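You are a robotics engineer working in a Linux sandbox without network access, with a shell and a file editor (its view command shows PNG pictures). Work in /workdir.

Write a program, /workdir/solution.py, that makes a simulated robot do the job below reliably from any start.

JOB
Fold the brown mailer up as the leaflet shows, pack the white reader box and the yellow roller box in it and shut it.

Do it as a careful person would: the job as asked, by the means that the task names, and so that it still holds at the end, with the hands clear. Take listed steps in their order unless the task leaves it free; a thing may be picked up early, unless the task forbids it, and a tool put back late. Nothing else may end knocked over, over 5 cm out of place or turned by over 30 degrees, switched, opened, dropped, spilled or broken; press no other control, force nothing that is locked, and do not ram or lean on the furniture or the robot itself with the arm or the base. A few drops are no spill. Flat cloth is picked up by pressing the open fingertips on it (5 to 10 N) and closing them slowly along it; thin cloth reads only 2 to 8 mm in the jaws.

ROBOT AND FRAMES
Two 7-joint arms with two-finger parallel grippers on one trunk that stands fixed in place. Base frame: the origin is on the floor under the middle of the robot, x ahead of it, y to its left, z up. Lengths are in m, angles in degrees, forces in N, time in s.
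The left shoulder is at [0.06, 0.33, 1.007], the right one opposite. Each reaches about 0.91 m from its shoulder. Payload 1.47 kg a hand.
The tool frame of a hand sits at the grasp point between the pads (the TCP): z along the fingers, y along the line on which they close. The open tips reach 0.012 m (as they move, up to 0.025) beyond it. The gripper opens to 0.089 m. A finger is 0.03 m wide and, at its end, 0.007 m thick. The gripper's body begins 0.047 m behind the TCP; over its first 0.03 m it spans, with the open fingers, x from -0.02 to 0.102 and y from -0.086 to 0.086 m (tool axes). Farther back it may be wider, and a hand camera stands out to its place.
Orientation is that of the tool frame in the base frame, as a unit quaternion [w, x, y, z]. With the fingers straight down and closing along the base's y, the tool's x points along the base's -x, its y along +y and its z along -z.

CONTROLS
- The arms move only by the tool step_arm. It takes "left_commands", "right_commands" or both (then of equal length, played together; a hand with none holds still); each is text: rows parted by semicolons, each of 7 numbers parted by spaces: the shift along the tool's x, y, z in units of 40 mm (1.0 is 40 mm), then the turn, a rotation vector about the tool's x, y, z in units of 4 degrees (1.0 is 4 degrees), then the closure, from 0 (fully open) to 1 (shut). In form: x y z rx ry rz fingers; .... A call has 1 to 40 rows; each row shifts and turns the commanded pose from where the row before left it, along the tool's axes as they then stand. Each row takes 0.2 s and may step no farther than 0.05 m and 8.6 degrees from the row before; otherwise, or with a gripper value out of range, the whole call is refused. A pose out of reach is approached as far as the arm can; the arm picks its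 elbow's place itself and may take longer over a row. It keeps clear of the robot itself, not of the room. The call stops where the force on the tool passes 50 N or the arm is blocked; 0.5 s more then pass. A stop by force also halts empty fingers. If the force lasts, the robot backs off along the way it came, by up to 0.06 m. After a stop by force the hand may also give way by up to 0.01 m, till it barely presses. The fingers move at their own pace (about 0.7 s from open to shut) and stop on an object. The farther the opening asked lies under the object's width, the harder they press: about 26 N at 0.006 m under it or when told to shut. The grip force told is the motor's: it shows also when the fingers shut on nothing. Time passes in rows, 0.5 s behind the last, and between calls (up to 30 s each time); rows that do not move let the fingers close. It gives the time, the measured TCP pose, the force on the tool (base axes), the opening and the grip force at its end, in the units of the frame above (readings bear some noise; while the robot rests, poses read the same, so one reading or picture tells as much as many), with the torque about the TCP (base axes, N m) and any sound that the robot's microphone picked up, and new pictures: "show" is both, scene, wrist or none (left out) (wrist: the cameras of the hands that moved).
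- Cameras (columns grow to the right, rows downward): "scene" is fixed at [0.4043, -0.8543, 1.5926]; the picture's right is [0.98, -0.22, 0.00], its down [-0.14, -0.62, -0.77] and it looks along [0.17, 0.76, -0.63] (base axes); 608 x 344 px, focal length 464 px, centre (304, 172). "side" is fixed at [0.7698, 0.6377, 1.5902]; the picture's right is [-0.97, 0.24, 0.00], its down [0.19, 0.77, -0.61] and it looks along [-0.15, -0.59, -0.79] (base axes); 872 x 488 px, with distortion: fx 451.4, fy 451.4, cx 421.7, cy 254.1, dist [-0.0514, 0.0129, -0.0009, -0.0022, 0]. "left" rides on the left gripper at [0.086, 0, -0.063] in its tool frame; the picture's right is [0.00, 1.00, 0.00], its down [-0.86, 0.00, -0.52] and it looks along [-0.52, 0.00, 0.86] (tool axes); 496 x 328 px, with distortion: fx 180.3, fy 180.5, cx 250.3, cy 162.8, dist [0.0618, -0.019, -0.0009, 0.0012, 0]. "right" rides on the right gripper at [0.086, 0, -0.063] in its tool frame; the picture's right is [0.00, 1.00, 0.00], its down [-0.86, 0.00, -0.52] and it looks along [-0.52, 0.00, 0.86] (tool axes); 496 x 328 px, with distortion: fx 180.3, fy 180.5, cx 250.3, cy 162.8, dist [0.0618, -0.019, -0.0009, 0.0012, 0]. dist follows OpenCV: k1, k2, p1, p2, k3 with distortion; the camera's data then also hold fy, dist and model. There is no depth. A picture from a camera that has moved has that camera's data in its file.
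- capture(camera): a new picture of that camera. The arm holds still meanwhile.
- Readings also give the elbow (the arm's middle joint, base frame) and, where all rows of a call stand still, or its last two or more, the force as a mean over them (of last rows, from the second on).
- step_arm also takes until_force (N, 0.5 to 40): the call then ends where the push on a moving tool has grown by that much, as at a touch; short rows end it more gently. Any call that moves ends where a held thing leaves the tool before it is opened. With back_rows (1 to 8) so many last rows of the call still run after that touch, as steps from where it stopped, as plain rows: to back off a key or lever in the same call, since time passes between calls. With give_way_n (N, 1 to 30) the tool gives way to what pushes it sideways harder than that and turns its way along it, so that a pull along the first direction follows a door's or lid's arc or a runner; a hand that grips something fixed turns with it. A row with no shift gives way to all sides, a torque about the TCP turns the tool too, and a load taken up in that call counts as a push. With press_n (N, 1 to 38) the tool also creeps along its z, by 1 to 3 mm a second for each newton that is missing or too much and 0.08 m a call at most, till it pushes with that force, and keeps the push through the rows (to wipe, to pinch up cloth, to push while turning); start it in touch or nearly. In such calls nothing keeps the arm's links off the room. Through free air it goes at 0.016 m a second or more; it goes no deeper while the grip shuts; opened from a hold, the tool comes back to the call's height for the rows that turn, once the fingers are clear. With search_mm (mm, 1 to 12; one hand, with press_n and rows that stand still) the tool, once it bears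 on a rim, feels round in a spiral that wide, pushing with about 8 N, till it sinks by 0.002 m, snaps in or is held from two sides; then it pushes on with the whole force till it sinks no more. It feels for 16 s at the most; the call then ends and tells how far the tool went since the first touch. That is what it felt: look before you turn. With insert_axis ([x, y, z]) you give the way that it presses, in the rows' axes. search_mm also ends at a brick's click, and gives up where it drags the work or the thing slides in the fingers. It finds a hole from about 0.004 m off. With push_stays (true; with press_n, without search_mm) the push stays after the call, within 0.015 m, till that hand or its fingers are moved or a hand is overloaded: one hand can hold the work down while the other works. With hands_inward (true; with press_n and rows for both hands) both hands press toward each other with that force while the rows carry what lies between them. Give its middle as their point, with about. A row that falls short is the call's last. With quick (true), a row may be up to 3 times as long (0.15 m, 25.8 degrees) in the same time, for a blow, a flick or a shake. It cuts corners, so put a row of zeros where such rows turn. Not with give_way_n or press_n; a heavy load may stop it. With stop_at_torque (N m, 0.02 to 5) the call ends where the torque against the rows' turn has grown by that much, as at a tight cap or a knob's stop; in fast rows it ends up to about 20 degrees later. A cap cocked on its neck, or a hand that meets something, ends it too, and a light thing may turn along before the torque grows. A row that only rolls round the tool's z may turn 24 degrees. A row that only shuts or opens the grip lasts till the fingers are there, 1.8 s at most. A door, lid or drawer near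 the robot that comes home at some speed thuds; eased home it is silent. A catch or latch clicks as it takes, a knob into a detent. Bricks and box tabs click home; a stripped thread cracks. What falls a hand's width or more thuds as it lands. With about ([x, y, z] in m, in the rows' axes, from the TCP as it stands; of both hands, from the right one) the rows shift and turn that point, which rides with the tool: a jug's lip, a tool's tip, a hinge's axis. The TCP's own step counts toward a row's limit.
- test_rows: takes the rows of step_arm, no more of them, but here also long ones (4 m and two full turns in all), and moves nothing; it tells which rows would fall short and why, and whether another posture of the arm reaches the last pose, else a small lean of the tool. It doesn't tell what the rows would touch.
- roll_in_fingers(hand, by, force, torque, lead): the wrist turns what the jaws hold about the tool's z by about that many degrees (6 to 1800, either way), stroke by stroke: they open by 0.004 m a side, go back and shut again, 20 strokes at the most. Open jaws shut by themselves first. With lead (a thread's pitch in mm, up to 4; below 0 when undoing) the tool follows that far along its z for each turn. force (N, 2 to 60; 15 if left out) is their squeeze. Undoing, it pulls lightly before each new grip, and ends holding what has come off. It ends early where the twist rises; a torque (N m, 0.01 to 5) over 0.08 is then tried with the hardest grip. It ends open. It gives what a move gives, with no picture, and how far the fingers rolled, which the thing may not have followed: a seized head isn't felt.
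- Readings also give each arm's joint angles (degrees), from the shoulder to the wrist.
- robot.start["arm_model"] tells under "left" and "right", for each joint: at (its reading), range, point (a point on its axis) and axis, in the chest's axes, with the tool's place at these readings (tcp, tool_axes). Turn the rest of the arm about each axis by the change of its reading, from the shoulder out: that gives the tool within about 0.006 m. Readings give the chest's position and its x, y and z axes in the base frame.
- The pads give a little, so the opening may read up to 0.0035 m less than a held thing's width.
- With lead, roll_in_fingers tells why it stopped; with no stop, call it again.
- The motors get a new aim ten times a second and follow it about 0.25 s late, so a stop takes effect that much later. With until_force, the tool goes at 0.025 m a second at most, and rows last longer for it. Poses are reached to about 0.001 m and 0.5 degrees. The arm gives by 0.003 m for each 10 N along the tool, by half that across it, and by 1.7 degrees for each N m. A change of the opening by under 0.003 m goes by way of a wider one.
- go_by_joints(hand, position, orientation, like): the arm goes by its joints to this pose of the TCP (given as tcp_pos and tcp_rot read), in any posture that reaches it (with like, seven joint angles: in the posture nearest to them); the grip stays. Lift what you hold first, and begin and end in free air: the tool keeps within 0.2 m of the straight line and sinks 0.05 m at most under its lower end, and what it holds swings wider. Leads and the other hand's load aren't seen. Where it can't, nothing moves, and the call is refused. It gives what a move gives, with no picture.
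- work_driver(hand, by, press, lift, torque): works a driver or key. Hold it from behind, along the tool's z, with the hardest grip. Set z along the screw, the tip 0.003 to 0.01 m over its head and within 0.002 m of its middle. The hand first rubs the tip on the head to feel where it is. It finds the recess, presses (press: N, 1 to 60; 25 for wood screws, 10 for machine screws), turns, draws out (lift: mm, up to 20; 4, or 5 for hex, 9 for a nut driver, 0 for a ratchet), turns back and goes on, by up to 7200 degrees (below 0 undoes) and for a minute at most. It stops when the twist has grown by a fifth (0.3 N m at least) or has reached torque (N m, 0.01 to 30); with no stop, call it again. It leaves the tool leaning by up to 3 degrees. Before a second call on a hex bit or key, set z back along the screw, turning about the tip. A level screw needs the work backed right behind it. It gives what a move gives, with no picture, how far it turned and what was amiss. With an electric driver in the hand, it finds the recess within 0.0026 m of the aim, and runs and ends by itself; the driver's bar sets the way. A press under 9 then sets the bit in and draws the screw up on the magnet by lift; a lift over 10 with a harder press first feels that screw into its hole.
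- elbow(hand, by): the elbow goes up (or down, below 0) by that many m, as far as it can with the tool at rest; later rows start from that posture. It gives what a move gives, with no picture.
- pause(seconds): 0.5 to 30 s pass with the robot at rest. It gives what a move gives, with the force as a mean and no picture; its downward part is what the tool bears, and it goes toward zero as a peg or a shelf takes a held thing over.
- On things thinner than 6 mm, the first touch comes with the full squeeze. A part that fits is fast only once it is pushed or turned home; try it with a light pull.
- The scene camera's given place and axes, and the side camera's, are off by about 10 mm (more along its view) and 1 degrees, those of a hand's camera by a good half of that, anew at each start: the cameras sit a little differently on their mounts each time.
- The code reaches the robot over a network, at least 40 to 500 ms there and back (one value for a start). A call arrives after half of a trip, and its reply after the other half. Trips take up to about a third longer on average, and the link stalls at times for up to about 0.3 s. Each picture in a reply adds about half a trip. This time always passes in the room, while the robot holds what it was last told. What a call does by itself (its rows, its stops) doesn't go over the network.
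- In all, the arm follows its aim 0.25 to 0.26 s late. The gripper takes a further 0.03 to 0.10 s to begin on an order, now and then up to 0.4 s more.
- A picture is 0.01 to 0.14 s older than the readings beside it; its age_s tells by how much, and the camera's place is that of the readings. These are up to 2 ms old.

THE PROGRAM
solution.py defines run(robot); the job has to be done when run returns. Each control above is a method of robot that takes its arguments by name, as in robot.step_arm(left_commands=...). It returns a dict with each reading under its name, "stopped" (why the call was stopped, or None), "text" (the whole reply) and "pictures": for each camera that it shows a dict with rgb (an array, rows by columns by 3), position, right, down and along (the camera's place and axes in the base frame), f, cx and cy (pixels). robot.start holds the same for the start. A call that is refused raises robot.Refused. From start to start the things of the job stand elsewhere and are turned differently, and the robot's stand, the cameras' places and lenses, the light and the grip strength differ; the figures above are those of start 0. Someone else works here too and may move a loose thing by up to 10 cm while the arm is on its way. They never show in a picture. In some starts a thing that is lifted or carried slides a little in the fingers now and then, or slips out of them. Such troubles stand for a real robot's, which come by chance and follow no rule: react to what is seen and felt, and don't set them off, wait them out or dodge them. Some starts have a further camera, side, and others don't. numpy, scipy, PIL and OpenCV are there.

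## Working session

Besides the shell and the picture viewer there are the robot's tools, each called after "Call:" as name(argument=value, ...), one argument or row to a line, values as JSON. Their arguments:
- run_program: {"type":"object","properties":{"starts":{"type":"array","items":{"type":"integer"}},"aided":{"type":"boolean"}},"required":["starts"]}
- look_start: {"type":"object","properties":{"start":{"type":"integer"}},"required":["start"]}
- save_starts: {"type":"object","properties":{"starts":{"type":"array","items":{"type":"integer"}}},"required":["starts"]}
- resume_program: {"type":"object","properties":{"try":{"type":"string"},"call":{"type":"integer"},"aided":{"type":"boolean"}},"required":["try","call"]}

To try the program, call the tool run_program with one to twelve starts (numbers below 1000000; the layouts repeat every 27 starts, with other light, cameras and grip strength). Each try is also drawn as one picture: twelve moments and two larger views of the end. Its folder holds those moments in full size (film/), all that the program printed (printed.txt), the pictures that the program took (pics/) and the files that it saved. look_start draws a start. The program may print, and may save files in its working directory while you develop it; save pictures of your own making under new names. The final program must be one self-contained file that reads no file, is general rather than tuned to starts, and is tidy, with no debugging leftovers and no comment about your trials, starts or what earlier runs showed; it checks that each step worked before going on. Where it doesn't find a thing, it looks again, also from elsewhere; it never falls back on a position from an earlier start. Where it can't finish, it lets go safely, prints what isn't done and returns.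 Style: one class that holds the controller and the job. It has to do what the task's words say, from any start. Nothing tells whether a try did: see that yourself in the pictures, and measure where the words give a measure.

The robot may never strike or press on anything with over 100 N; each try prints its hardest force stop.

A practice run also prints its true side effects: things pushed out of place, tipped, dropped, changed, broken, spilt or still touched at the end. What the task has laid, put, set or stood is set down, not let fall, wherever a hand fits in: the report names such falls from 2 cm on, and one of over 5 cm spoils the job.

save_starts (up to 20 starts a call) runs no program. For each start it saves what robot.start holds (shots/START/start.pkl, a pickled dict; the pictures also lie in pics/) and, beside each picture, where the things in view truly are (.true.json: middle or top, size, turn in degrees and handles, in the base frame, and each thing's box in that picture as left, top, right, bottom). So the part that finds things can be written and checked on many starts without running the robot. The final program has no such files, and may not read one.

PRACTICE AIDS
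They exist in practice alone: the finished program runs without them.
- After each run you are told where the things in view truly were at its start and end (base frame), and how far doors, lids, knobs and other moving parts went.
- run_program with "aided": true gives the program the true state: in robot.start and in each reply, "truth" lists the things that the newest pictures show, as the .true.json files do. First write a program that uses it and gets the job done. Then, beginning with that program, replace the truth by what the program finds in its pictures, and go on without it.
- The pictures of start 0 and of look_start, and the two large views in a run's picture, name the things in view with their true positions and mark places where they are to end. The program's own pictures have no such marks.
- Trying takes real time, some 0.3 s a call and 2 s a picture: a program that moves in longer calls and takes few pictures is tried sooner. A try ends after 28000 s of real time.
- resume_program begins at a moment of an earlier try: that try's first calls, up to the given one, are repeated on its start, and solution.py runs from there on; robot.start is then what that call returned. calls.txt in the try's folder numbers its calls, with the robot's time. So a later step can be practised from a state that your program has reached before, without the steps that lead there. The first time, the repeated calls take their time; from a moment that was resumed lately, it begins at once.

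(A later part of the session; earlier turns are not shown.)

```bash
cd /workdir && cat src/20_vision.py src/30_search.py
```

```text
    # ---------------------------------------------------------------- pictures

    @staticmethod
    def bench_pixels(image):
        red, green, blue = cv2.split(image)
        light, depth = red + green + blue + 15, np.maximum(green - red, 1)
        hue = (blue - green) / depth
        teal = (depth > 0.06 * light) & (np.abs(hue - 0.2) < 0.7) & (light > 100)
        return teal & (np.abs(hue - np.median(np.r_[hue[teal], 0.2])) < 0.12 + 0.03 * light / depth)

    def view(self, camera, picture):
        """A picture with its camera's data, sorted by colour into card, bench and the rest.

        The bench's known colour, in all pictures that have shown much of it, tells the camera's brightness
        and colour cast, most of which is taken out."""
        image = cv2.GaussianBlur(picture['rgb'].astype(np.float32), (0, 0), 0.6)
        bench = image[self.bench_pixels(image)]
        if len(bench) > 0.12 * image[..., 0].size:
            self.casts[camera].append(np.median(bench / BENCH_COLOUR, 0))
        image /= np.median(self.casts[camera] or [1], 0) ** 0.75
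        red, green, blue = cv2.split(image)
        light = red + green + blue + 15
        warmth, greenness = (red - blue) / light, (green - (red + blue) / 2) / light
        window = np.ones((5, 5), np.uint8)
        return dict(
            camera=camera, bench=self.bench_pixels(image), dark=light < 130,
            card=(warmth > 0.05) & (warmth < 0.32) & (np.abs(greenness) < 0.045),
            white=(np.abs(warmth) < 0.06) & (np.abs(greenness) < 0.03) & (light > 220),
            yellow=(warmth > 0.12) & (greenness > 0.045),
            level=red - blue - (cv2.dilate(red - blue, window) + cv2.erode(red - blue, window)) / 2,
            position=np.array(picture['position']) * 1000,
            axes=np.column_stack([picture['right'], picture['down'], picture['along']]),
            focal=np.array([picture['f'], picture.get('fy', picture['f'])]),
            centre=np.array([picture['cx'], picture['cy']]), dist=picture.get('dist', np.zeros(5)))

    def shots(self, *sides):
        """New views from the cameras of these hands."""
        return [self.view(HAND[side], self.robot.capture(camera=HAND[side])['pictures'][HAND[side]])
                for side in sides]

    def project(self, view, points, mount=None):
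        """Pixels of points of the robot's frame, allowing for how the camera really sits on its mount."""
        mount = self.mount[view['camera']] if mount is None else mount
        local = ((points - view['position']) @ view['axes'] - mount[:3])
        local = local @ Rotation.from_rotvec(mount[3:], degrees=True).as_matrix()
        flat = local[..., :2] / np.maximum(local[..., 2:], np.linalg.norm(local[..., :2], axis=-1)[..., None] / 1.9)
        x, y = flat[..., 0], flat[..., 1]
        k1, k2, p1, p2, k3 = view['dist']
        square = x * x + y * y
        radial = 1 + square * (k1 + square * (k2 + square * k3))
        bent = np.stack([x * radial + 2 * p1 * x * y + p2 * (square + 2 * x * x),
                         y * radial + 2 * p2 * x * y + p1 * (square + 2 * y * y)], -1)
        return bent * view['focal'] + view['centre']

    @staticmethod
    def sample(image, pixels, outside=0.0):
        pixels = np.asarray(pixels, np.float32)
        table = pixels.reshape(len(pixels), -1, 2)
        values = cv2.remap(image.astype(np.float32), table[..., 0], table[..., 1], cv2.INTER_LINEAR,
                           borderMode=cv2.BORDER_CONSTANT, borderValue=outside)
        return values.reshape(pixels.shape[:-1])

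    # ---------------------------------------------------------------- the card model

    def state(self):
        return dict(self.angle, x=self.origin[0], y=self.origin[1], yaw=self.yaw)

    def adopt(self, state):
        self.angle = {name: float(state[name]) for name in PANELS}
        self.set_frame((state['x'], state['y']), state['yaw'])

    @staticmethod
    def placed(state):
        """For each panel, the turn and the shift that take it from the flat blank into the robot's frame."""
        frames = {}
        for name, (parent, crease, (out_u, out_v), _) in PANELS.items():
            turn, shift = frames[parent] if parent else (yawed(state['yaw']), np.array([state['x'], state['y'], BENCH]))
            fold, pivot = rotation((out_v, -out_u, 0), state[name]), np.array([*crease, CARD / 2])
            frames[name] = turn @ fold, shift + turn @ (pivot - fold @ pivot)
        return frames

    def rims(self, state):
        """Points along the rims of all panels, the rims' directions, and the panels' normals."""
        frames = self.placed(state)
        parts = [(RIMS[name][0] @ turn.T + shift, RIMS[name][1] @ turn.T,
                  np.broadcast_to(turn[:, 2], RIMS[name][0].shape)) for name, (turn, shift) in frames.items()]
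        return [np.vstack(part) for part in zip(*parts)]

    def silhouette(self, view, state, swell=1):
        points, _, normals = self.rims(state)
        mask = np.zeros(view['card'].shape, np.uint8)
        ends = np.cumsum([len(RIMS[name][0]) for name in PANELS])[:-1]
        for face in (-CARD / 2, CARD / 2):
            for outline in np.split(self.project(view, points + face * normals), ends):
                cv2.fillPoly(mask, [np.int32(np.round(outline * 8))], 1, shift=3)
        return cv2.dilate(mask, np.ones((swell, swell), np.uint8))

    def overlap(self, views, state):
        """How much card, less how much bench, the model covers."""
        total = 0
        for view in views:
            mask = self.silhouette(view, state) > 0
            total += 1.2 * view['card'][mask].sum() - 0.8 * view['bench'][mask].sum() - 0.2 * mask.sum()
        return total

    def match_outline(self, view, state, reach):
        """Pair points of the model's outline with the nearest border of the card in a view.

        Gives the points' numbers, faces, outward directions, partners and weights, and how many showed at all."""
        points, tangents, normals = self.rims(state)
        pixels = self.project(view, points)
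        along = self.project(view, points + tangents) - pixels
        scale = np.linalg.norm(along, axis=1) + 1e-9
        outward = np.c_[along[:, 1], -along[:, 0]] / scale[:, None]
        lift = ((self.project(view, points + normals * CARD / 2) - pixels) * outward).sum(1)
        steps = np.abs(lift)[:, None, None] + np.array([1.6, 3.2])[:, None]
        mask = self.silhouette(view, state)
        ahead, behind = (self.sample(mask, pixels[:, None] + way * steps * outward[:, None], 0.5).mean(1)
                         for way in (1, -1))
        index = np.flatnonzero((np.minimum(ahead, behind) < 0.05) & (np.maximum(ahead, behind) > 0.95))
        if not len(index):
            return None
        way = np.sign(behind - ahead)[index]
        outward, face = outward[index] * way[:, None], np.sign(lift[index] * way) * CARD / 2
        pixels = pixels[index] + outward * np.abs(lift[index])[:, None]

        limit = np.maximum(reach * view['focal'][0] / np.linalg.norm(points[index] - view['position'], axis=1), 2)
        span = np.ceil(min(limit.max(), 25)) + 2
        offsets = np.arange(-span, span + 0.1, 0.5)
        probes = pixels[:, None] + offsets[:, None] * outward[:, None]
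        level, card, bench, dark = (self.sample(view[name], probes, outside) for name, outside in
                                    (('level', 0), ('card', 0), ('bench', 0), ('dark', 1)))
        before, after = level[:, 4:-5], level[:, 5:-4]
        border = (before > 0) & (after <= 0) & (card[:, :-9] > 0.5) & (card[:, 9:] < 0.5)
        weight = border * np.where(bench[:, 9:] > 0.5, 1.0, np.where(dark[:, 9:] > 0.3, 0.0, 0.25))
        place = offsets[4:-5] + 0.5 * before / np.where(border, before - after, 1)
        merit = weight * np.maximum(1 - 0.8 * np.abs(place) / limit[:, None], 0) * (np.abs(place) < limit[:, None])
        best = np.arange(len(index)), merit.argmax(1)
        hit = merit[best] > 0
        middle = len(offsets) // 2
        showing = ((card + bench)[:, [middle - 5, middle + 5]] > 0.5).all(1) | hit
        partners = pixels + place[best][:, None] * outward
        weight = weight[best] * np.minimum(4 * scale[index], 2) / 2
        return index[hit], face[hit], outward[hit], partners[hit], weight[hit], showing.sum()

    def fit(self, views, state, spread, calibrate=False, reaches=(12, 8, 5, 3, 2, 2)):
        """Refine the values named in spread, which says how far off each may be, till the outlines agree.

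        Gives the new state and the share of the visible outline that agrees with it."""
        state, prior, names = dict(state), state, list(spread)
        cameras = sorted({view['camera'] for view in views}) if calibrate else []
        sigma = np.r_[list(spread.values()), [6, 6, 6, 0.7, 0.7, 0.7] * len(cameras)]
        for reach in reaches:
            offset = np.concatenate([[state[name] - prior[name] for name in names]]
                                    + [self.mount[camera] for camera in cameras])
            normal, gradient = np.diag(sigma ** -2.0), -offset / sigma ** 2
            models = [self.rims(state)] + [self.rims(dict(state, **{name: state[name] + 0.1})) for name in names]
            agreeing, showing = 0, 1
            for view in views:
                pairs = self.match_outline(view, state, reach)
                if pairs is None or not len(pairs[0]):
                    continue
                index, face, outward, partners, weight, shown = pairs
                points = [model[0][index] + face[:, None] * model[2][index] for model in models]
                pixels = self.project(view, points[0])
                moved = [self.project(view, other) for other in points[1:]]
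                for camera in cameras:
                    moved += [self.project(view, points[0], self.mount[camera] + step)
                              if camera == view['camera'] else pixels for step in 0.1 * np.eye(6)]
                jacobian = ((np.array(moved) - pixels) * outward).sum(2).T / 0.1
                error = ((partners - pixels) * outward).sum(1)
                pixel = np.linalg.norm(points[0] - view['position'], axis=1) / view['focal'][0]
                noise = np.hypot(0.5, 0.5 / pixel)
                weight = weight / (1 + (error / (noise * reach / 2)) ** 2) / noise ** 2 / 6
                normal = normal + jacobian.T @ (jacobian * weight[:, None])
                gradient = gradient + jacobian.T @ (weight * error)
                agreeing, showing = agreeing + (np.abs(error) < 2.5 * noise).sum(), showing + shown
            change = np.linalg.solve(normal, gradient)
            for name, step in zip(names, change):
                state[name] += step
            for camera, step in zip(cameras, change[len(names):].reshape(-1, 6)):
                self.mount[camera] = self.mount[camera] + step
        return state, agreeing / showing

    def find_blank(self, views):
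        """Place and yaw at which the flat blank's shape best matches the card seen on the bench."""
        grid = self.bench_grid(6, CARD)
        evidence = sum(self.sample(view['card'] * 1.0 - view['bench'], self.project(view, grid)) for view in views)
        evidence = np.pad(np.clip(evidence, -1, 1), 50).astype(np.float32)
        best = (0, None)
        for yaw in range(-180, 180, 4):
            shape = np.zeros((101, 101), np.uint8)
            for panel in PANELS.values():
                corners = np.array(panel[3]) @ yawed(yaw)[:2, :2].T / 6 + 50
                cv2.fillPoly(shape, [np.int32(np.round(corners[:, ::-1]))], 1)
            template = 2.0 * shape - cv2.dilate(shape, np.ones((7, 7), np.uint8))
            score = cv2.matchTemplate(evidence, template.astype(np.float32), cv2.TM_CCORR) / shape.sum()
            cell = np.unravel_index(score.argmax(), score.shape)
            if score[cell] > best[0]:
                best = score[cell], dict({name: 0.0 for name in PANELS}, x=grid[cell][0], y=grid[cell][1], yaw=yaw)
        return best[1] if best[0] > 0.75 else None

    @staticmethod
    def bench_grid(cell, height=0.0):
        x, y = np.meshgrid(np.arange(*AREA[0], cell), np.arange(*AREA[1], cell), indexing='ij')
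        return np.stack([x, y, np.full(x.shape, BENCH + height)], -1)

    @staticmethod
    def ascend(merit, pose, steps, turning):
        """Shift and turn a pose (x, y and yaw) for as long as its merit grows, in ever smaller steps."""
        best = merit(pose)
        for step in steps:
            for _ in range(8):
                trials = pose + step * np.vstack([np.eye(3), -np.eye(3)]) * (1, 1, turning)
                merits = [merit(trial) for trial in trials]
                if max(merits) <= best:
                    break
                best, pose = max(merits), trials[int(np.argmax(merits))]
        return pose

    def climb(self, views, state):
        """The state with the place at which the model covers the most card."""
        def moved(pose):
            return dict(state, x=pose[0], y=pose[1], yaw=pose[2])

        start = np.array([state['x'], state['y'], state['yaw']])
        return moved(self.ascend(lambda pose: self.overlap(views, moved(pose)), start, (48, 24, 12, 6), 0.25))

    def guesses(self, views, expected, folded):
        """States from which a fit may begin, the likeliest first."""
        for search in (False, True):
            state = self.climb(views, expected) if search else expected
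            for name in folded:
                state = max((dict(state, **{name: angle}) for angle in np.arange(0, 121, 6)),
                            key=lambda trial: self.overlap(views, trial) - 4 * abs(trial[name] - expected[name]))
            yield state
            for name in folded:
                for step in (-7, 7):
                    yield dict(state, **{name: state[name] + step})
            if folded and not search:
                yield expected

    def look(self, *folded):
        """Find the mailer again from where the hands are, and measure the named panels. Tells whether it has moved."""
        views, expected = self.shots(RIGHT, LEFT), self.state()
        spread = {name: 8 if name in folded else 0.1 if name == 'base' else 2 for name in PANELS}
        spread.update(x=8, y=8, yaw=3)
        best, state = 0.45, None
        for guess in self.guesses(views, expected, folded):
            fitted, quality = self.fit(views, guess, spread)
            merit = quality - min(0.004 * sum(abs(fitted[name] - expected[name]) for name in folded), 0.1)
            if merit > best + 0.02:
                best, state = merit, fitted
            if best > 0.82:
                break
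        if state is None:
            raise RuntimeError('the mailer does not look as it should')
        self.adopt(state)
        shift = np.hypot(state['x'] - expected['x'], state['y'] - expected['y'])
        return shift > 5 or abs(state['yaw'] - expected['yaw']) > 2.5

    def check(self, **least):
        """Measure panels, named with underscores, and make sure that each is folded at least so far."""
        least = {name.replace('_', ' '): angle for name, angle in least.items()}
        self.look(*least)
        for name, angle in least.items():
            if self.angle[name] < angle:
                raise RuntimeError('the %s stands at only %.0f degrees' % (name, self.angle[name]))

    def survey(self):
        """Look at the bench from four sides. Finds the flat blank, and by it how the cameras sit on their mounts."""
        for middle, rise in (((450, 0), 0), ((480, 0), 50), ((450, 120), 30), ((450, -120), 30)):
            self.set_frame(middle, -90)
            views = []
            for u, v, z, camera in ((170, 20, 300, -90), (170, 120, 300, -180), (130, 60, 250, 90), (110, 60, 190, 0)):
                stations = {side: self.at((u, v, z + rise), downward(camera), side=side) for side in HAND}
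                if views:
                    self.move({side: [station] for side, station in stations.items()})
                else:
                    for side, station in stations.items():
                        self.swing(side, station)
                views += self.shots(RIGHT, LEFT)
            self.mount = {hand: np.zeros(6) for hand in HAND.values()}
            state = self.find_blank(views)
            if state:
                state, quality = self.fit(views, state, dict(x=30, y=30, yaw=10), True, (20, 14, 10, 6, 4, 3, 2, 2))
                if quality > 0.88:
                    self.adopt(state)
                    return views
        raise RuntimeError('no flat blank is in sight')

    def bare(self, view):
        """Pixels that show the bench or the mailer."""
        return view['bench'] | view['card'] & (self.silhouette(view, self.state(), 5) > 0)

    def clear_ground(self, views, grid):
        """Where some view shows bench or mailer, so that nothing stands there."""
        return np.max([self.sample(self.bare(view), self.project(view, grid)) for view in views], 0)

    def find_box(self, name, views):
        """Middle, yaw and size, as it lies, of one of the things to pack, or None."""
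        colour, share, (length, width, height) = (GOODS[name][key] for key in ('colour', 'share', 'size'))
        best, box = GOODS[name]['match'], None
        for size, handicap in (((length, width, height), 0), ((length, height, width), 0.1)):
            grid = self.bench_grid(2, size[2] / 2)
            clear = self.clear_ground(views, grid)
            own, pale, lit, dark = np.sum([[self.sample(mask, self.project(view, grid)) for mask in (
                view[colour], view[colour] | view['white'], ~view['dark'], view['dark'])] for view in views], 0)
            own, pale = np.array([own / share, pale / 0.7]) / np.maximum(lit + 0.5 * dark, 0.5)
            for yaw in range(0, 180, 5):
                core, near, far, beyond = (self.rectangle(np.array(size[:2]) + margin, yaw)
                                           for margin in (0, 4, 20, 34))
                core, ring, surroundings = (part / part.sum() for part in (core, far - near, beyond - far))
                likeness = np.minimum(cv2.filter2D(own, -1, core), cv2.filter2D(pale, -1, core))
                score = cv2.filter2D(clear, -1, ring - core) + np.minimum(likeness, 1)
                score -= np.maximum(cv2.filter2D(np.minimum(pale, 1), -1, surroundings) - 0.2, 0)
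                cell = np.unravel_index(score.argmax(), score.shape)
                if score[cell] - handicap > best:
                    best, box = score[cell] - handicap, dict(middle=grid[cell], yaw=yaw, size=size)
        return box and self.fit_box(views, colour, box)

    def fit_box(self, views, colour, box):
        """Shift and turn a box till its silhouettes cover the most of its colour and the least of the ground."""
        corners = (np.mgrid[:2, :2, :2].reshape(3, -1).T - 0.5) * box['size']
        evidence = [np.where(view[colour], 1, np.where(self.bare(view), -1, 0.5 * view['white'])) for view in views]

        def cover(pose):
            total = 0
            for view, weights in zip(views, evidence):
                pixels = self.project(view, (*pose[:2], box['middle'][2]) + corners @ yawed(pose[2]).T)
                mask = np.zeros(weights.shape, np.uint8)
                cv2.fillConvexPoly(mask, cv2.convexHull(np.int32(pixels * 8)), 1, shift=3)
                total += weights[mask > 0].sum()
            return total

        x, y, yaw = self.ascend(cover, np.array([*box['middle'][:2], box['yaw']]), (4, 2, 1), 1)
        return dict(box, middle=np.array([x, y, box['middle'][2]]), yaw=yaw)

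    @staticmethod
    def rectangle(size, yaw):
        """A turned rectangle on a grid of 2 mm."""
        cells = np.moveaxis(np.mgrid[-60:61:2, -60:61:2], 0, -1) @ yawed(yaw)[:2, :2]
        return np.clip((size / 2 - np.abs(cells)) / 2 + 0.5, 0, 1).prod(-1).astype(np.float32)
```

View /workdir/runs/079_start2997/film.png

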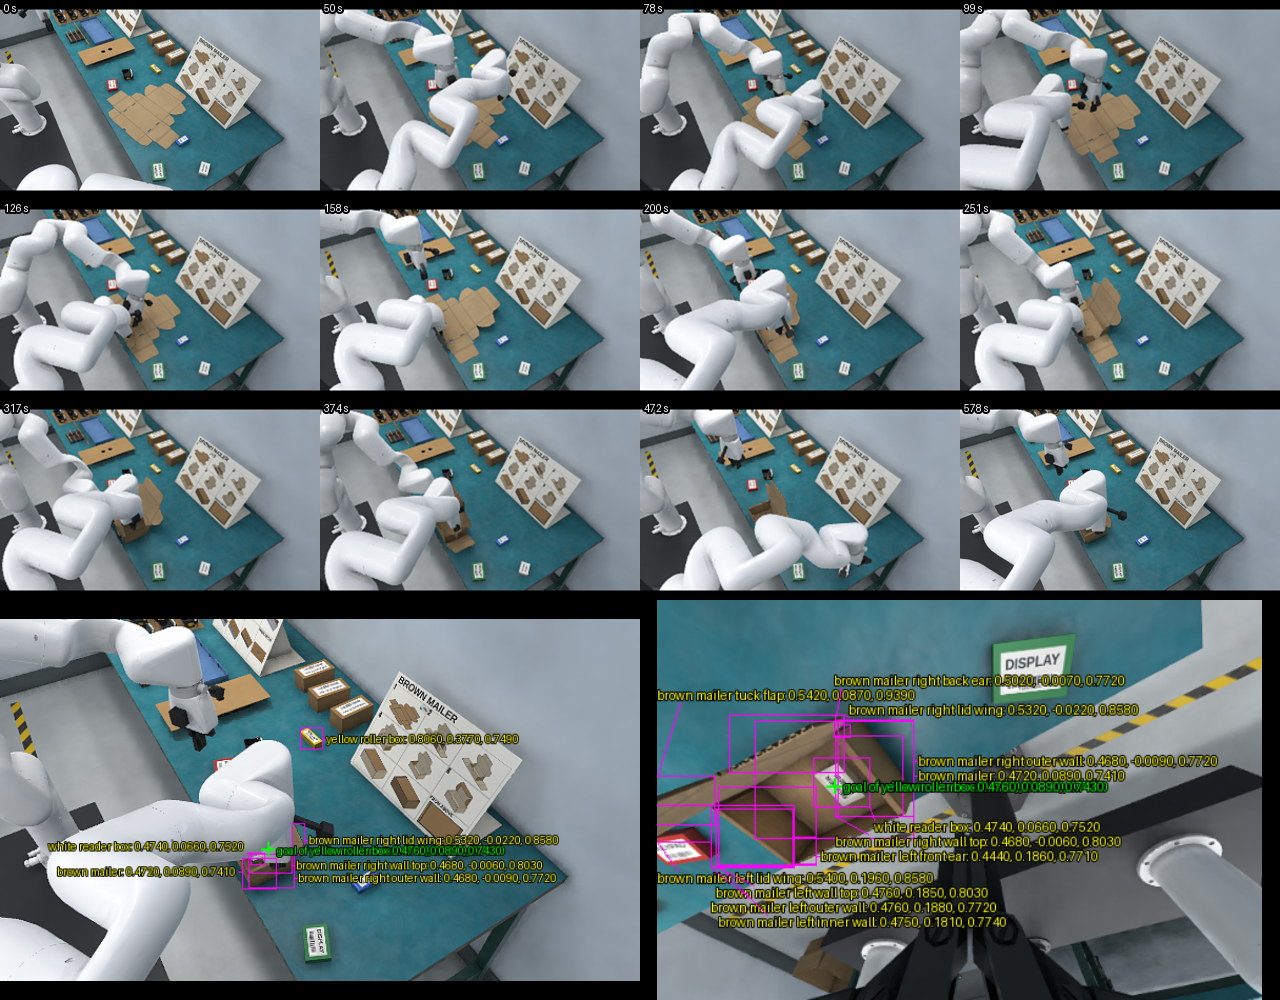

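```bash
cd /workdir && sed -n 235,272p runs/079_start2997/calls.txt | tr '\n' ';'; echo; ls runs/079_start2997/pics/*.png | tail -30 | xargs -n1 basename | tr '\n' ' '; echo; sed -n 255,315p runs/079_start3002/calls.txt | tr '\n' ';';  ls runs/079_start3002/pics/*.png | tail -30 | xargs -n1 basename | tr '\n' ' '; cat /tmp/peek.py; cat build.py
```

```text
235 453.1 s step_arm;236 455.0 s step_arm;237 456.6 s step_arm;238 458.3 s step_arm;239 460.2 s step_arm;240 461.3 s step_arm;241 462.5 s step_arm;242 471.6 s step_arm;243 471.8 s capture;244 477.2 s step_arm;245 478.8 s step_arm;246 480.7 s step_arm;247 482.1 s step_arm;248 491.6 s step_arm;249 493.4 s step_arm;250 493.6 s capture;251 493.9 s capture;252 496.7 s step_arm;253 497.7 s step_arm;254 500.1 s step_arm;255 502.1 s step_arm;256 503.2 s step_arm;257 508.8 s go_by_joints;258 514.3 s go_by_joints;259 515.6 s step_arm;260 515.9 s capture;261 516.2 s capture;262 519.3 s step_arm;263 519.5 s capture;264 519.9 s capture;265 527.9 s step_arm;266 528.1 s capture;267 528.5 s capture;268 531.1 s step_arm;269 531.3 s capture;270 531.6 s capture;271 539.2 s step_arm;272 541.2 s step_arm;
201_left.png 224_right.png 225_left.png 232_right.png 233_left.png 236_right.png 237_left.png 251_right.png 252_left.png 260_right.png 261_left.png 281_right.png 288_right.png 289_left.png 299_right.png 300_left.png 302_right.png 303_left.png 306_right.png 307_left.png 309_right.png 310_left.png 318_right.png 319_left.png 321_right.png 322_left.png 325_right.png 326_left.png 328_right.png 329_left.png 
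255 546.7 s step_arm;256 548.4 s step_arm;257 550.8 s step_arm;258 552.1 s step_arm;259 552.4 s capture;260 553.0 s capture;261 553.6 s capture;262 560.2 s step_arm;263 561.3 s step_arm;264 562.3 s step_arm;265 570.8 s step_arm;266 571.1 s capture;267 577.0 s step_arm;268 579.5 s step_arm;269 581.5 s step_arm;270 583.1 s step_arm;271 592.0 s step_arm;272 595.4 s step_arm;273 596.4 s step_arm;274 597.5 s step_arm;275 598.8 s step_arm;276 601.2 s step_arm;277 603.2 s step_arm;278 608.9 s go_by_joints;279 614.6 s go_by_joints;280 616.0 s step_arm;281 616.4 s capture;282 616.9 s capture;283 620.9 s step_arm;284 621.2 s capture;285 621.7 s capture;286 629.6 s step_arm;287 629.9 s capture;288 630.4 s capture;289 633.0 s step_arm;290 633.4 s capture;291 633.9 s capture;292 642.2 s step_arm;293 645.0 s step_arm;294 646.2 s step_arm;295 647.5 s step_arm;296 649.7 s go_by_joints;297 651.9 s go_by_joints;298 653.3 s step_arm;299 653.7 s capture;300 654.2 s capture;301 657.5 s step_arm;302 658.0 s capture;303 658.5 s capture;304 667.6 s step_arm;305 668.0 s capture;306 668.5 s capture;307 671.9 s step_arm;308 672.2 s capture;309 672.8 s capture;310 681.4 s step_arm;311 683.4 s step_arm;312 684.6 s step_arm;313 685.9 s step_arm;237_left.png 240_right.png 241_left.png 256_right.png 257_left.png 264_right.png 265_left.png 285_right.png 291_right.png 292_left.png 297_right.png 298_left.png 300_right.png 305_left.png 322_right.png 323_left.png 325_right.png 326_left.png 328_right.png 329_left.png 331_right.png 332_left.png 341_right.png 342_left.png 344_right.png 345_left.png 347_right.png 348_left.png 350_right.png 351_left.png def run(robot):
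    print(robot.start['text'])
    for c in ('scene','side','left','right'):
        try: robot.capture(camera=c)
        except Exception as e: print(c,e)
import glob,sys
def build(extra=''):
    open('/workdir/solution.py','w').write(''.join(open(f).read() for f in sorted(glob.glob('/workdir/src/*.py')))+extra)
if __name__=='__main__':
    a=sys.argv[1:]   # LAST TROUBLES [RESUME]
    build(open('/workdir/dev_tail.py').read()+'CHEAT=%r;LAST=%s;TROUBLES=%s;RESUME=%r\n'%(a[0].endswith('c'),a[0].rstrip('c'),a[1],a[2] if len(a)>2 else None) if a else '')
```

```bash
cd /workdir && cp /tmp/peek.py solution.py && cat dev_tail.py && python - <<'E'
from PIL import Image
import glob
fs=['281_right','288_right','299_right','300_left','302_right','303_left']
ims=[Image.open(f'runs/079_start2997/pics/{f}.png') for f in fs]
W,H=ims[0].size
o=Image.new('RGB',(W*3,H*2))
for i,m in enumerate(ims): o.paste(m,((i%3)*W,(i//3)*H))
o.save('/tmp/a.png')
E
```

```text
# ---- development harness
import pickle, json, os, sys, time
np.set_printoptions(suppress=True, precision=1, linewidth=200)
class Quit(BaseException): pass
class Spy:
    def __init__(s, r): s.r = r; s.Refused = r.Refused; s.start = r.start; s.T = {}; s.new = {}
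    def __getattr__(s, n):
        def f(**k):
            rep = getattr(s.r, n)(**k); t = rep.get('truth')
            if t is not None:
                for x in (t['things'] if isinstance(t, dict) else t): s.T[x['name']] = s.new[x['name']] = x
            return rep
        return f
LOG = open('log.txt', 'w'); RAW = open('raw.txt', 'w')
def log(*a): print(*a, file=LOG, flush=True)
def short(n): return ''.join(w[0] for w in n.split()) if ' ' in n else n
class Dev(MailerJob):
    q = 0
    def where(s):
        f = sys._getframe(2)
        while f.f_code.co_name in ('move', 'push', 'press', 'settle', 'park', 'ready', 'check', 'carry', 'note', 'swing', 'strokes'): f = f.f_back
        return '%s:%d' % (f.f_code.co_name, f.f_lineno)
    def true(s): return {n[13:]: x['now'] for n, x in s.robot.new.items() if 'now' in x and n.startswith('brown mailer')}
    def note(s, r):
        super().note(r); w = s.where()
        ex = [l[:170] for l in r['text'].split('\n') if 'reach' in l or l.startswith('heard') or 'stopped' in l]
        log('%6.1f' % r['clock'], w, *[f'{HAND[h][0].upper()} {s.tip(h)} {s.opening(h):.0f} F{s.force(h)}' for h in HAND],
            'G%.0f,%.0f' % (r['right_grip_force'], r['left_grip_force']), ' '.join('%s%.0f' % (short(n), a) for n, a in s.true().items() if abs(a) > .5), *['\n   !! ' + e for e in ex])
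        s.robot.new.clear(); print(r['clock'], w, r['text'], file=RAW, flush=True)
    def fit(s, *a, **k):
        r = super().fit(*a, **k); s.q = max(s.q, r[1]); return r
    def look(s, *f):
        w = s.where(); s.robot.new.clear(); before = s.state()
        moved = False; s.q = 0
        try: moved = super().look(*f); return moved
        except RuntimeError:
            if not (CHEAT and s.robot.new): raise
            return False
        finally:
            m = s.robot.new.get('brown mailer'); T = s.true()
            e = 'no truth (%.1f %.1f %.1f)' % (*s.origin[:2], s.yaw) if m is None else 'err %s %.1f at %.0f %.0f %.1f tilt %s' % ((s.axes.T @ (s.origin - np.array(m['centre']) * 1000))[:2], wrap(s.yaw - m['yaw']), *s.origin[:2], s.yaw, m['tilt'])
            log('  LOOK', w, 'q%.2f' % s.q, e, ' '.join('%s%s%.0f/%s' % ('*' * (n in f), short(n), a, '%.0f' % T[n] if n in T else '') for n, a in s.angle.items() if n in f or (abs(a - T[n]) > 2 if n in T else False)))
            pickle.dump((before, s.state(), T, m, f, s.mount, s.reading['clock']), open('look_%05.1f.pkl' % s.reading['clock'], 'wb'))
            if CHEAT:
                if m is not None and m['tilt'] < 2 and (np.abs(s.origin[:2] - np.array(m['centre'][:2]) * 1000).max() > 3 or abs(wrap(s.yaw - m['yaw'])) > 1.6):
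                    s.set_frame(np.array(m['centre'][:2]) * 1000, m['yaw']); log('   CHEAT pose')
                if m is not None and abs(s.angle['base'] - m['tilt']) > 4: s.angle['base'] = m['tilt']
                for n in T:
                    if abs(s.angle[n] - T[n]) > 6: s.angle[n] = T[n]
    def find_box(s, n, v):
        b = super().find_box(n, v); t = s.robot.T.get(n, {}); log('  BOX', n, b, t.get('centre'), t.get('yaw')); return b
    def choose_grasp(s, b):
        r = super().choose_grasp(b); log('  GRASP', r); return r
    def plan_route(s, b, e):
        r = super().plan_route(b, e); log('  ROUTE', e, r[0], r[-1], len(r)); pickle.dump((b, e, r, s.state(), s.mount), open('route.pkl', 'wb')); return r
    def attempt(s, what, *a):
        i = [x[0] for x in s.stages()].index(what)
        if i < s.first: return True
        if i > LAST: raise Quit
        log('== STAGE', i, what, s.reading['clock'])
        pickle.dump({k: v for k, v in s.__dict__.items() if k not in ('robot', 'reading')} | dict(first=i), open('stage%d.pkl' % i, 'wb'))
        return super().attempt(what, *a)
    def let_go(s):
        log('== TROUBLE', repr(sys.exc_info()[1])); s.troubles += 1
        if s.troubles > TROUBLES: raise Quit
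        super().let_go()
def run(robot):
    spy = Spy(robot)
    if RESUME:
        j = Dev.__new__(Dev); j.__dict__.update(pickle.load(open(RESUME, 'rb'))); j.robot = spy; j.reading = robot.start
        if getattr(j, 'fresh', 0): j.aim = {h: j.pose(h) for h in HAND}; MailerJob.let_go(j)
    else:
        j = Dev(spy); j.first = 0
    j.troubles = 0
    try: j.run()
    except Quit: print('quit at', j.reading['clock'])
```

Call:
resume_program(
  try="079_start2997",
  call=252,
  aided=true,
)

```text
start 2997: the program ran to its end; ended at 498 s after 4 calls; force stops 0; side effects: sp reader is still touched; picture: runs/080_start2997/film.png
truly, at the start (base frame, m): brown mailer middle [0.553, 0.097, 0.742], turned -75.0 degrees; white reader box middle [0.653, -0.307, 0.749], turned 39.0 degrees; brown mailer inside top [0.557, 0.098, 0.743], turned -75.0 degrees; yellow roller box middle [0.806, 0.377, 0.749], turned -85.0 degrees; cover sheet middle [0.61, 0.67, 0.776], turned 0.0 degrees; sheet rest middle [0.61, 0.67, 0.757], turned 0.0 degrees
truly, at the end (base frame, m): brown mailer middle [0.472, 0.089, 0.741], turned -92.0 degrees; white reader box middle [0.474, 0.066, 0.753], turned -4.0 degrees; brown mailer inside top [0.476, 0.089, 0.743], turned -92.0 degrees; yellow roller box middle [0.806, 0.377, 0.749], turned -85.0 degrees; brown mailer front wall middle [0.415, 0.092, 0.772], turned to 89.6 degrees (shut 90.0, open 0.0); brown mailer right inner wall middle [0.468, -0.002, 0.774], turned to 97.9 degrees (shut 90.0, open 0.0); brown mailer back wall middle [0.531, 0.087, 0.772], turned to 85.9 degrees (shut 90.0, open 0.0); brown mailer right wall top middle [0.468, -0.006, 0.803], turned to 81.4 degrees (shut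 90.0, open 0.0); brown mailer right outer wall middle [0.468, -0.009, 0.772], turned to 89.6 degrees (shut 90.0, open 0.0); brown mailer lid middle [0.537, 0.087, 0.857], turned to 0.3 degrees (shut 90.0, open 0.0); brown mailer left inner wall middle [0.475, 0.181, 0.774], turned to 99.1 degrees (shut 90.0, open 0.0); brown mailer left wall top middle [0.476, 0.185, 0.803], turned to 80.1 degrees (shut 90.0, open 0.0); brown mailer right lid wing middle [0.532, -0.022, 0.858], turned to 0.3 degrees (shut 90.0, open 0.0); brown mailer left outer wall middle [0.476, 0.188, 0.772], turned to 89.6 degrees (shut 90.0, open 0.0); brown mailer left back ear middle [0.509, 0.183, 0.772], turned to 89.5 degrees (shut 90.0, open 0.0); brown mailer left lid wing middle [0.54, 0.196, 0.858], turned to 0.7 degrees (shut 90.0, open 0.0)
truly, parts that move: brown mailer right front ear turns from 90 (shut) to 0 (open) degrees: -0 at the start, -14.4 to 148.5 on the way, 89.5 at the end; brown mailer right inner wall turns from 90 (shut) to 0 (open) degrees: -0 at the start, -0 to 110.2 on the way, 97.9 at the end; brown mailer right wall top turns from 90 (shut) to 0 (open) degrees: -0 at the start, -0 to 99.3 on the way, 81.4 at the end; brown mailer right outer wall turns from 90 (shut) to 0 (open) degrees: 0 at the start, 0 to 90.8 on the way, 89.6 at the end; brown mailer front wall turns from 90 (shut) to 0 (open) degrees: -0 at the start, -1.1 to 142.7 on the way, 89.6 at the end; brown mailer right back ear turns from 90 (shut) to 0 (open) degrees: -0 at the start, -5.1 to 148.5 on the way, 89.5 at the end; brown mailer left front ear turns from 90 (shut) to 0 (open) degrees: -0 at the start, -14.4 to 146.2 on the way, 89.5 at the end; brown mailer left outer wall turns from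 90 (shut) to 0 (open) degrees: 0 at the start, -0.2 to 90.4 on the way, 89.6 at the end
clock: 496.7
left_tcp_pos: [0.4451, 0.3448, 0.9756]
left_tcp_rot: [-0.002, -0.299, 0.954, 0.0]
left_force: [0.0, 0.7, 0.4]
left_moment: [-0.01, 0.01, -0.01]
left_opening: 0.0222
left_grip_force: 0.1
left_joint angles: [6.9, -16.5, -8.3, 132.3, -2.6, 64.3, -145.2]
left_elbow: [0.0299, 0.3423, 1.3032]
right_tcp_pos: [0.47, 0.0624, 0.7882]
right_tcp_rot: [0.102, 0.021, 0.995, 0.001]
right_force: [-0.1, -1.2, 2.4]
right_moment: [0.05, 0.03, -0.01]
right_opening: 0.0314
right_grip_force: 0.1
right_joint angles: [26.6, 30.0, 20.3, 112.0, -32.5, 35.2, -108.0]
right_elbow: [0.2224, -0.2275, 1.2383]
right joints allow a turn about the tool's z of: [340.0, -80.0]
chest position: [-0.0, 0.0001, 1.007]
chest axes: [[1.0, 0.0, 0.0], [0.0, 1.0, 0.0], [0.0, 0.0, 1.0]]
stopped in row 4 (right hand): the held thing left the tool; the commanded pose is now the measured one
```

View /tmp/a.png

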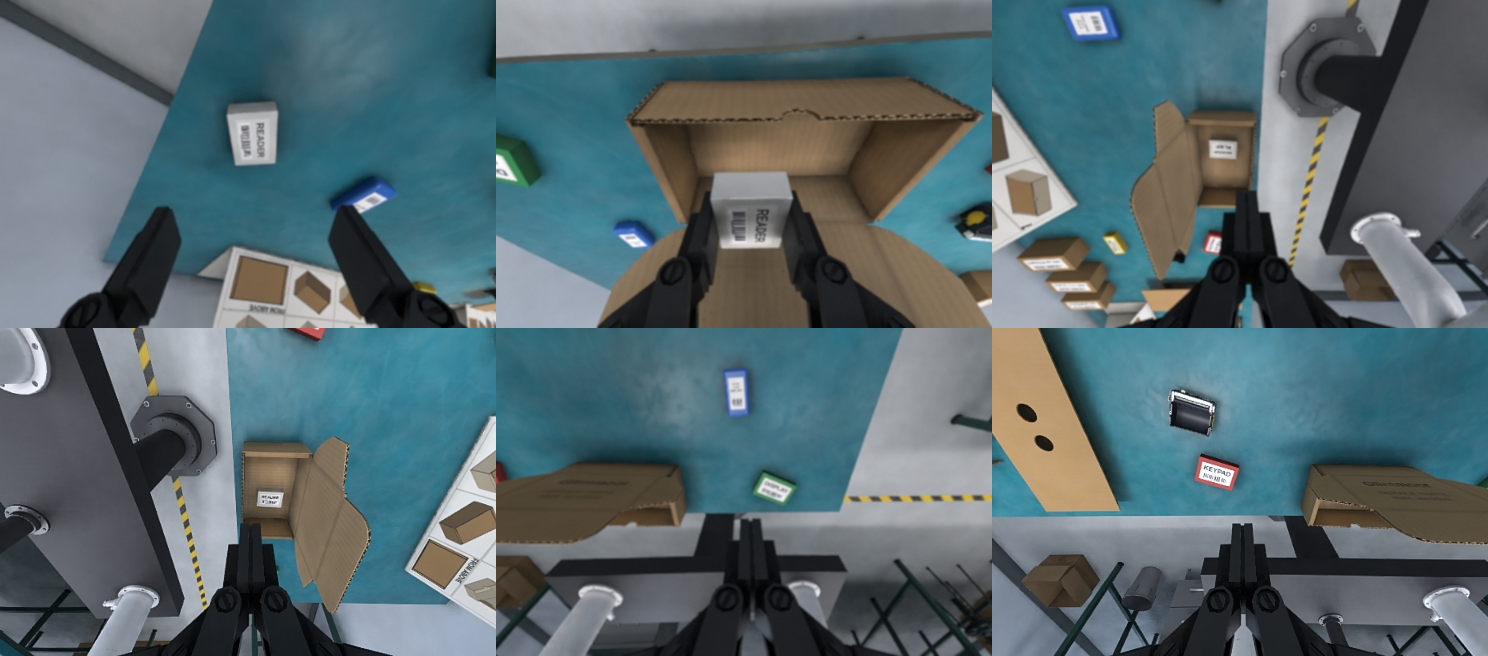

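Call:
resume_program(
  try="079_start3002",
  call=271,
  aided=true,
)

```text
start 3002: the program ran to its end; ended at 594 s after 4 calls; force stops 0; side effects: sp roller is still touched; picture: runs/081_start3002/film.png
truly, at the start (base frame, m): brown mailer middle [0.505, 0.07, 0.742], turned 132.0 degrees; white reader box middle [0.675, -0.211, 0.749], turned -83.0 degrees; brown mailer inside top [0.502, 0.068, 0.743], turned 132.0 degrees; yellow roller box middle [0.659, 0.252, 0.749], turned 127.0 degrees; cover sheet middle [0.51, 0.62, 0.776], turned 0.0 degrees; sheet rest middle [0.51, 0.62, 0.757], turned 0.0 degrees; short divider middle [0.35, 0.92, 0.756], turned -90.0 degrees; short divider middle [0.38, 0.92, 0.756], turned -90.0 degrees; short divider middle [0.41, 0.92, 0.756], turned -90.0 degrees; divider rack middle [0.395, 0.92, 0.746], turned -90.0 degrees; red keypad box middle [0.399, 0.324, 0.749], turned -106.0 degrees; spare printer module middle [0.552, 0.366, 0.756], turned -102.0 degrees; blue battery middle [0.485, -0.307, 0.749], turned -76.0 degrees
truly, at the end (base frame, m): brown mailer middle [0.456, 0.074, 0.741], turned -101.0 degrees; white reader box middle [0.453, 0.046, 0.752], turned -11.0 degrees; brown mailer inside top [0.46, 0.073, 0.743], turned -101.0 degrees; yellow roller box middle [0.477, 0.352, 0.808], turned -160.0 degrees; red keypad box middle [0.398, 0.325, 0.749], turned -107.0 degrees; spare printer module middle [0.552, 0.366, 0.756], turned -102.0 degrees; brown mailer left wall top middle [0.475, 0.167, 0.803], turned to 81.0 degrees (shut 90.0, open 0.0); brown mailer right lid wing middle [0.495, -0.046, 0.858], turned to 0.2 degrees (shut 90.0, open 0.0); brown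 mailer left outer wall middle [0.475, 0.17, 0.772], turned to 89.6 degrees (shut 90.0, open 0.0); brown mailer left inner wall middle [0.474, 0.163, 0.774], turned to 98.3 degrees (shut 90.0, open 0.0); brown mailer left lid wing middle [0.538, 0.169, 0.858], turned to 0.5 degrees (shut 90.0, open 0.0); green display box middle [0.48, -0.214, 0.749], turned -115.0 degrees; brown mailer right wall top middle [0.437, -0.02, 0.803], turned to 81.2 degrees (shut 90.0, open 0.0); brown mailer right outer wall middle [0.437, -0.023, 0.772], turned to 89.6 degrees (shut 90.0, open 0.0); brown mailer right back ear middle [0.47, -0.026, 0.772], turned to 89.5 degrees (shut 90.0, open 0.0); brown mailer right inner wall middle [0.438, -0.016, 0.774], turned to 98.0 degrees (shut 90.0, open 0.0)
truly, parts that move: brown mailer left lid wing turns from 90 (shut) to 0 (open) degrees: -0 at the start, -0 to 0.7 on the way, 0.5 at the end; brown mailer left back ear turns from 90 (shut) to 0 (open) degrees: -0 at the start, -4.6 to 148.6 on the way, 89.5 at the end; brown mailer lid turns from 90 (shut) to 0 (open) degrees: 0 at the start, 0 to 2 on the way, 0.2 at the end; brown mailer tuck flap turns from 90 (shut) to 0 (open) degrees: 0 at the start, 0 to 0 on the way, -0 at the end; brown mailer back wall turns from 90 (shut) to 0 (open) degrees: -0 at the start, -0 to 139.5 on the way, 87.1 at the end; brown mailer left wall top turns from 90 (shut) to 0 (open) degrees: -0 at the start, -0.1 to 98.9 on the way, 81 at the end; brown mailer left outer wall turns from 90 (shut) to 0 (open) degrees: -0 at the start, -0.9 to 90.6 on the way, 89.6 at the end; brown mailer left inner wall turns from 90 (shut) to 0 (open) degrees: -0 at the start, -0 to 109.4 on the way, 98.3 at the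 end
clock: 592.0
left_tcp_pos: [0.47, 0.3494, 0.8278]
left_tcp_rot: [0.099, -0.172, 0.98, 0.019]
left_force: [-0.3, 0.1, -1.0]
left_moment: [0.05, -0.05, -0.02]
left_opening: 0.0295
left_grip_force: 22.1
left_joint angles: [-18.8, -2.7, 16.9, 149.9, -7.9, 22.0, -154.8]
left_elbow: [0.0978, 0.3238, 1.3023]
right_tcp_pos: [0.4269, -0.1835, 0.9613]
right_tcp_rot: [0.002, 0.3, 0.954, 0.0]
right_force: [0.3, -0.1, 0.7]
right_moment: [0.01, -0.01, 0.02]
right_opening: 0.0882
right_grip_force: 0.1
right_joint angles: [22.0, -13.9, -0.1, 132.5, -0.1, 61.3, -123.2]
right_elbow: [0.0435, -0.3361, 1.3015]
left joints allow a turn about the tool's z of: [20.0, -330.0]
chest position: [-0.0002, 0.0001, 1.0071]
chest axes: [[1.0, 0.0001, 0.0], [-0.0001, 1.0, 0.0], [0.0, 0.0, 1.0]]
```

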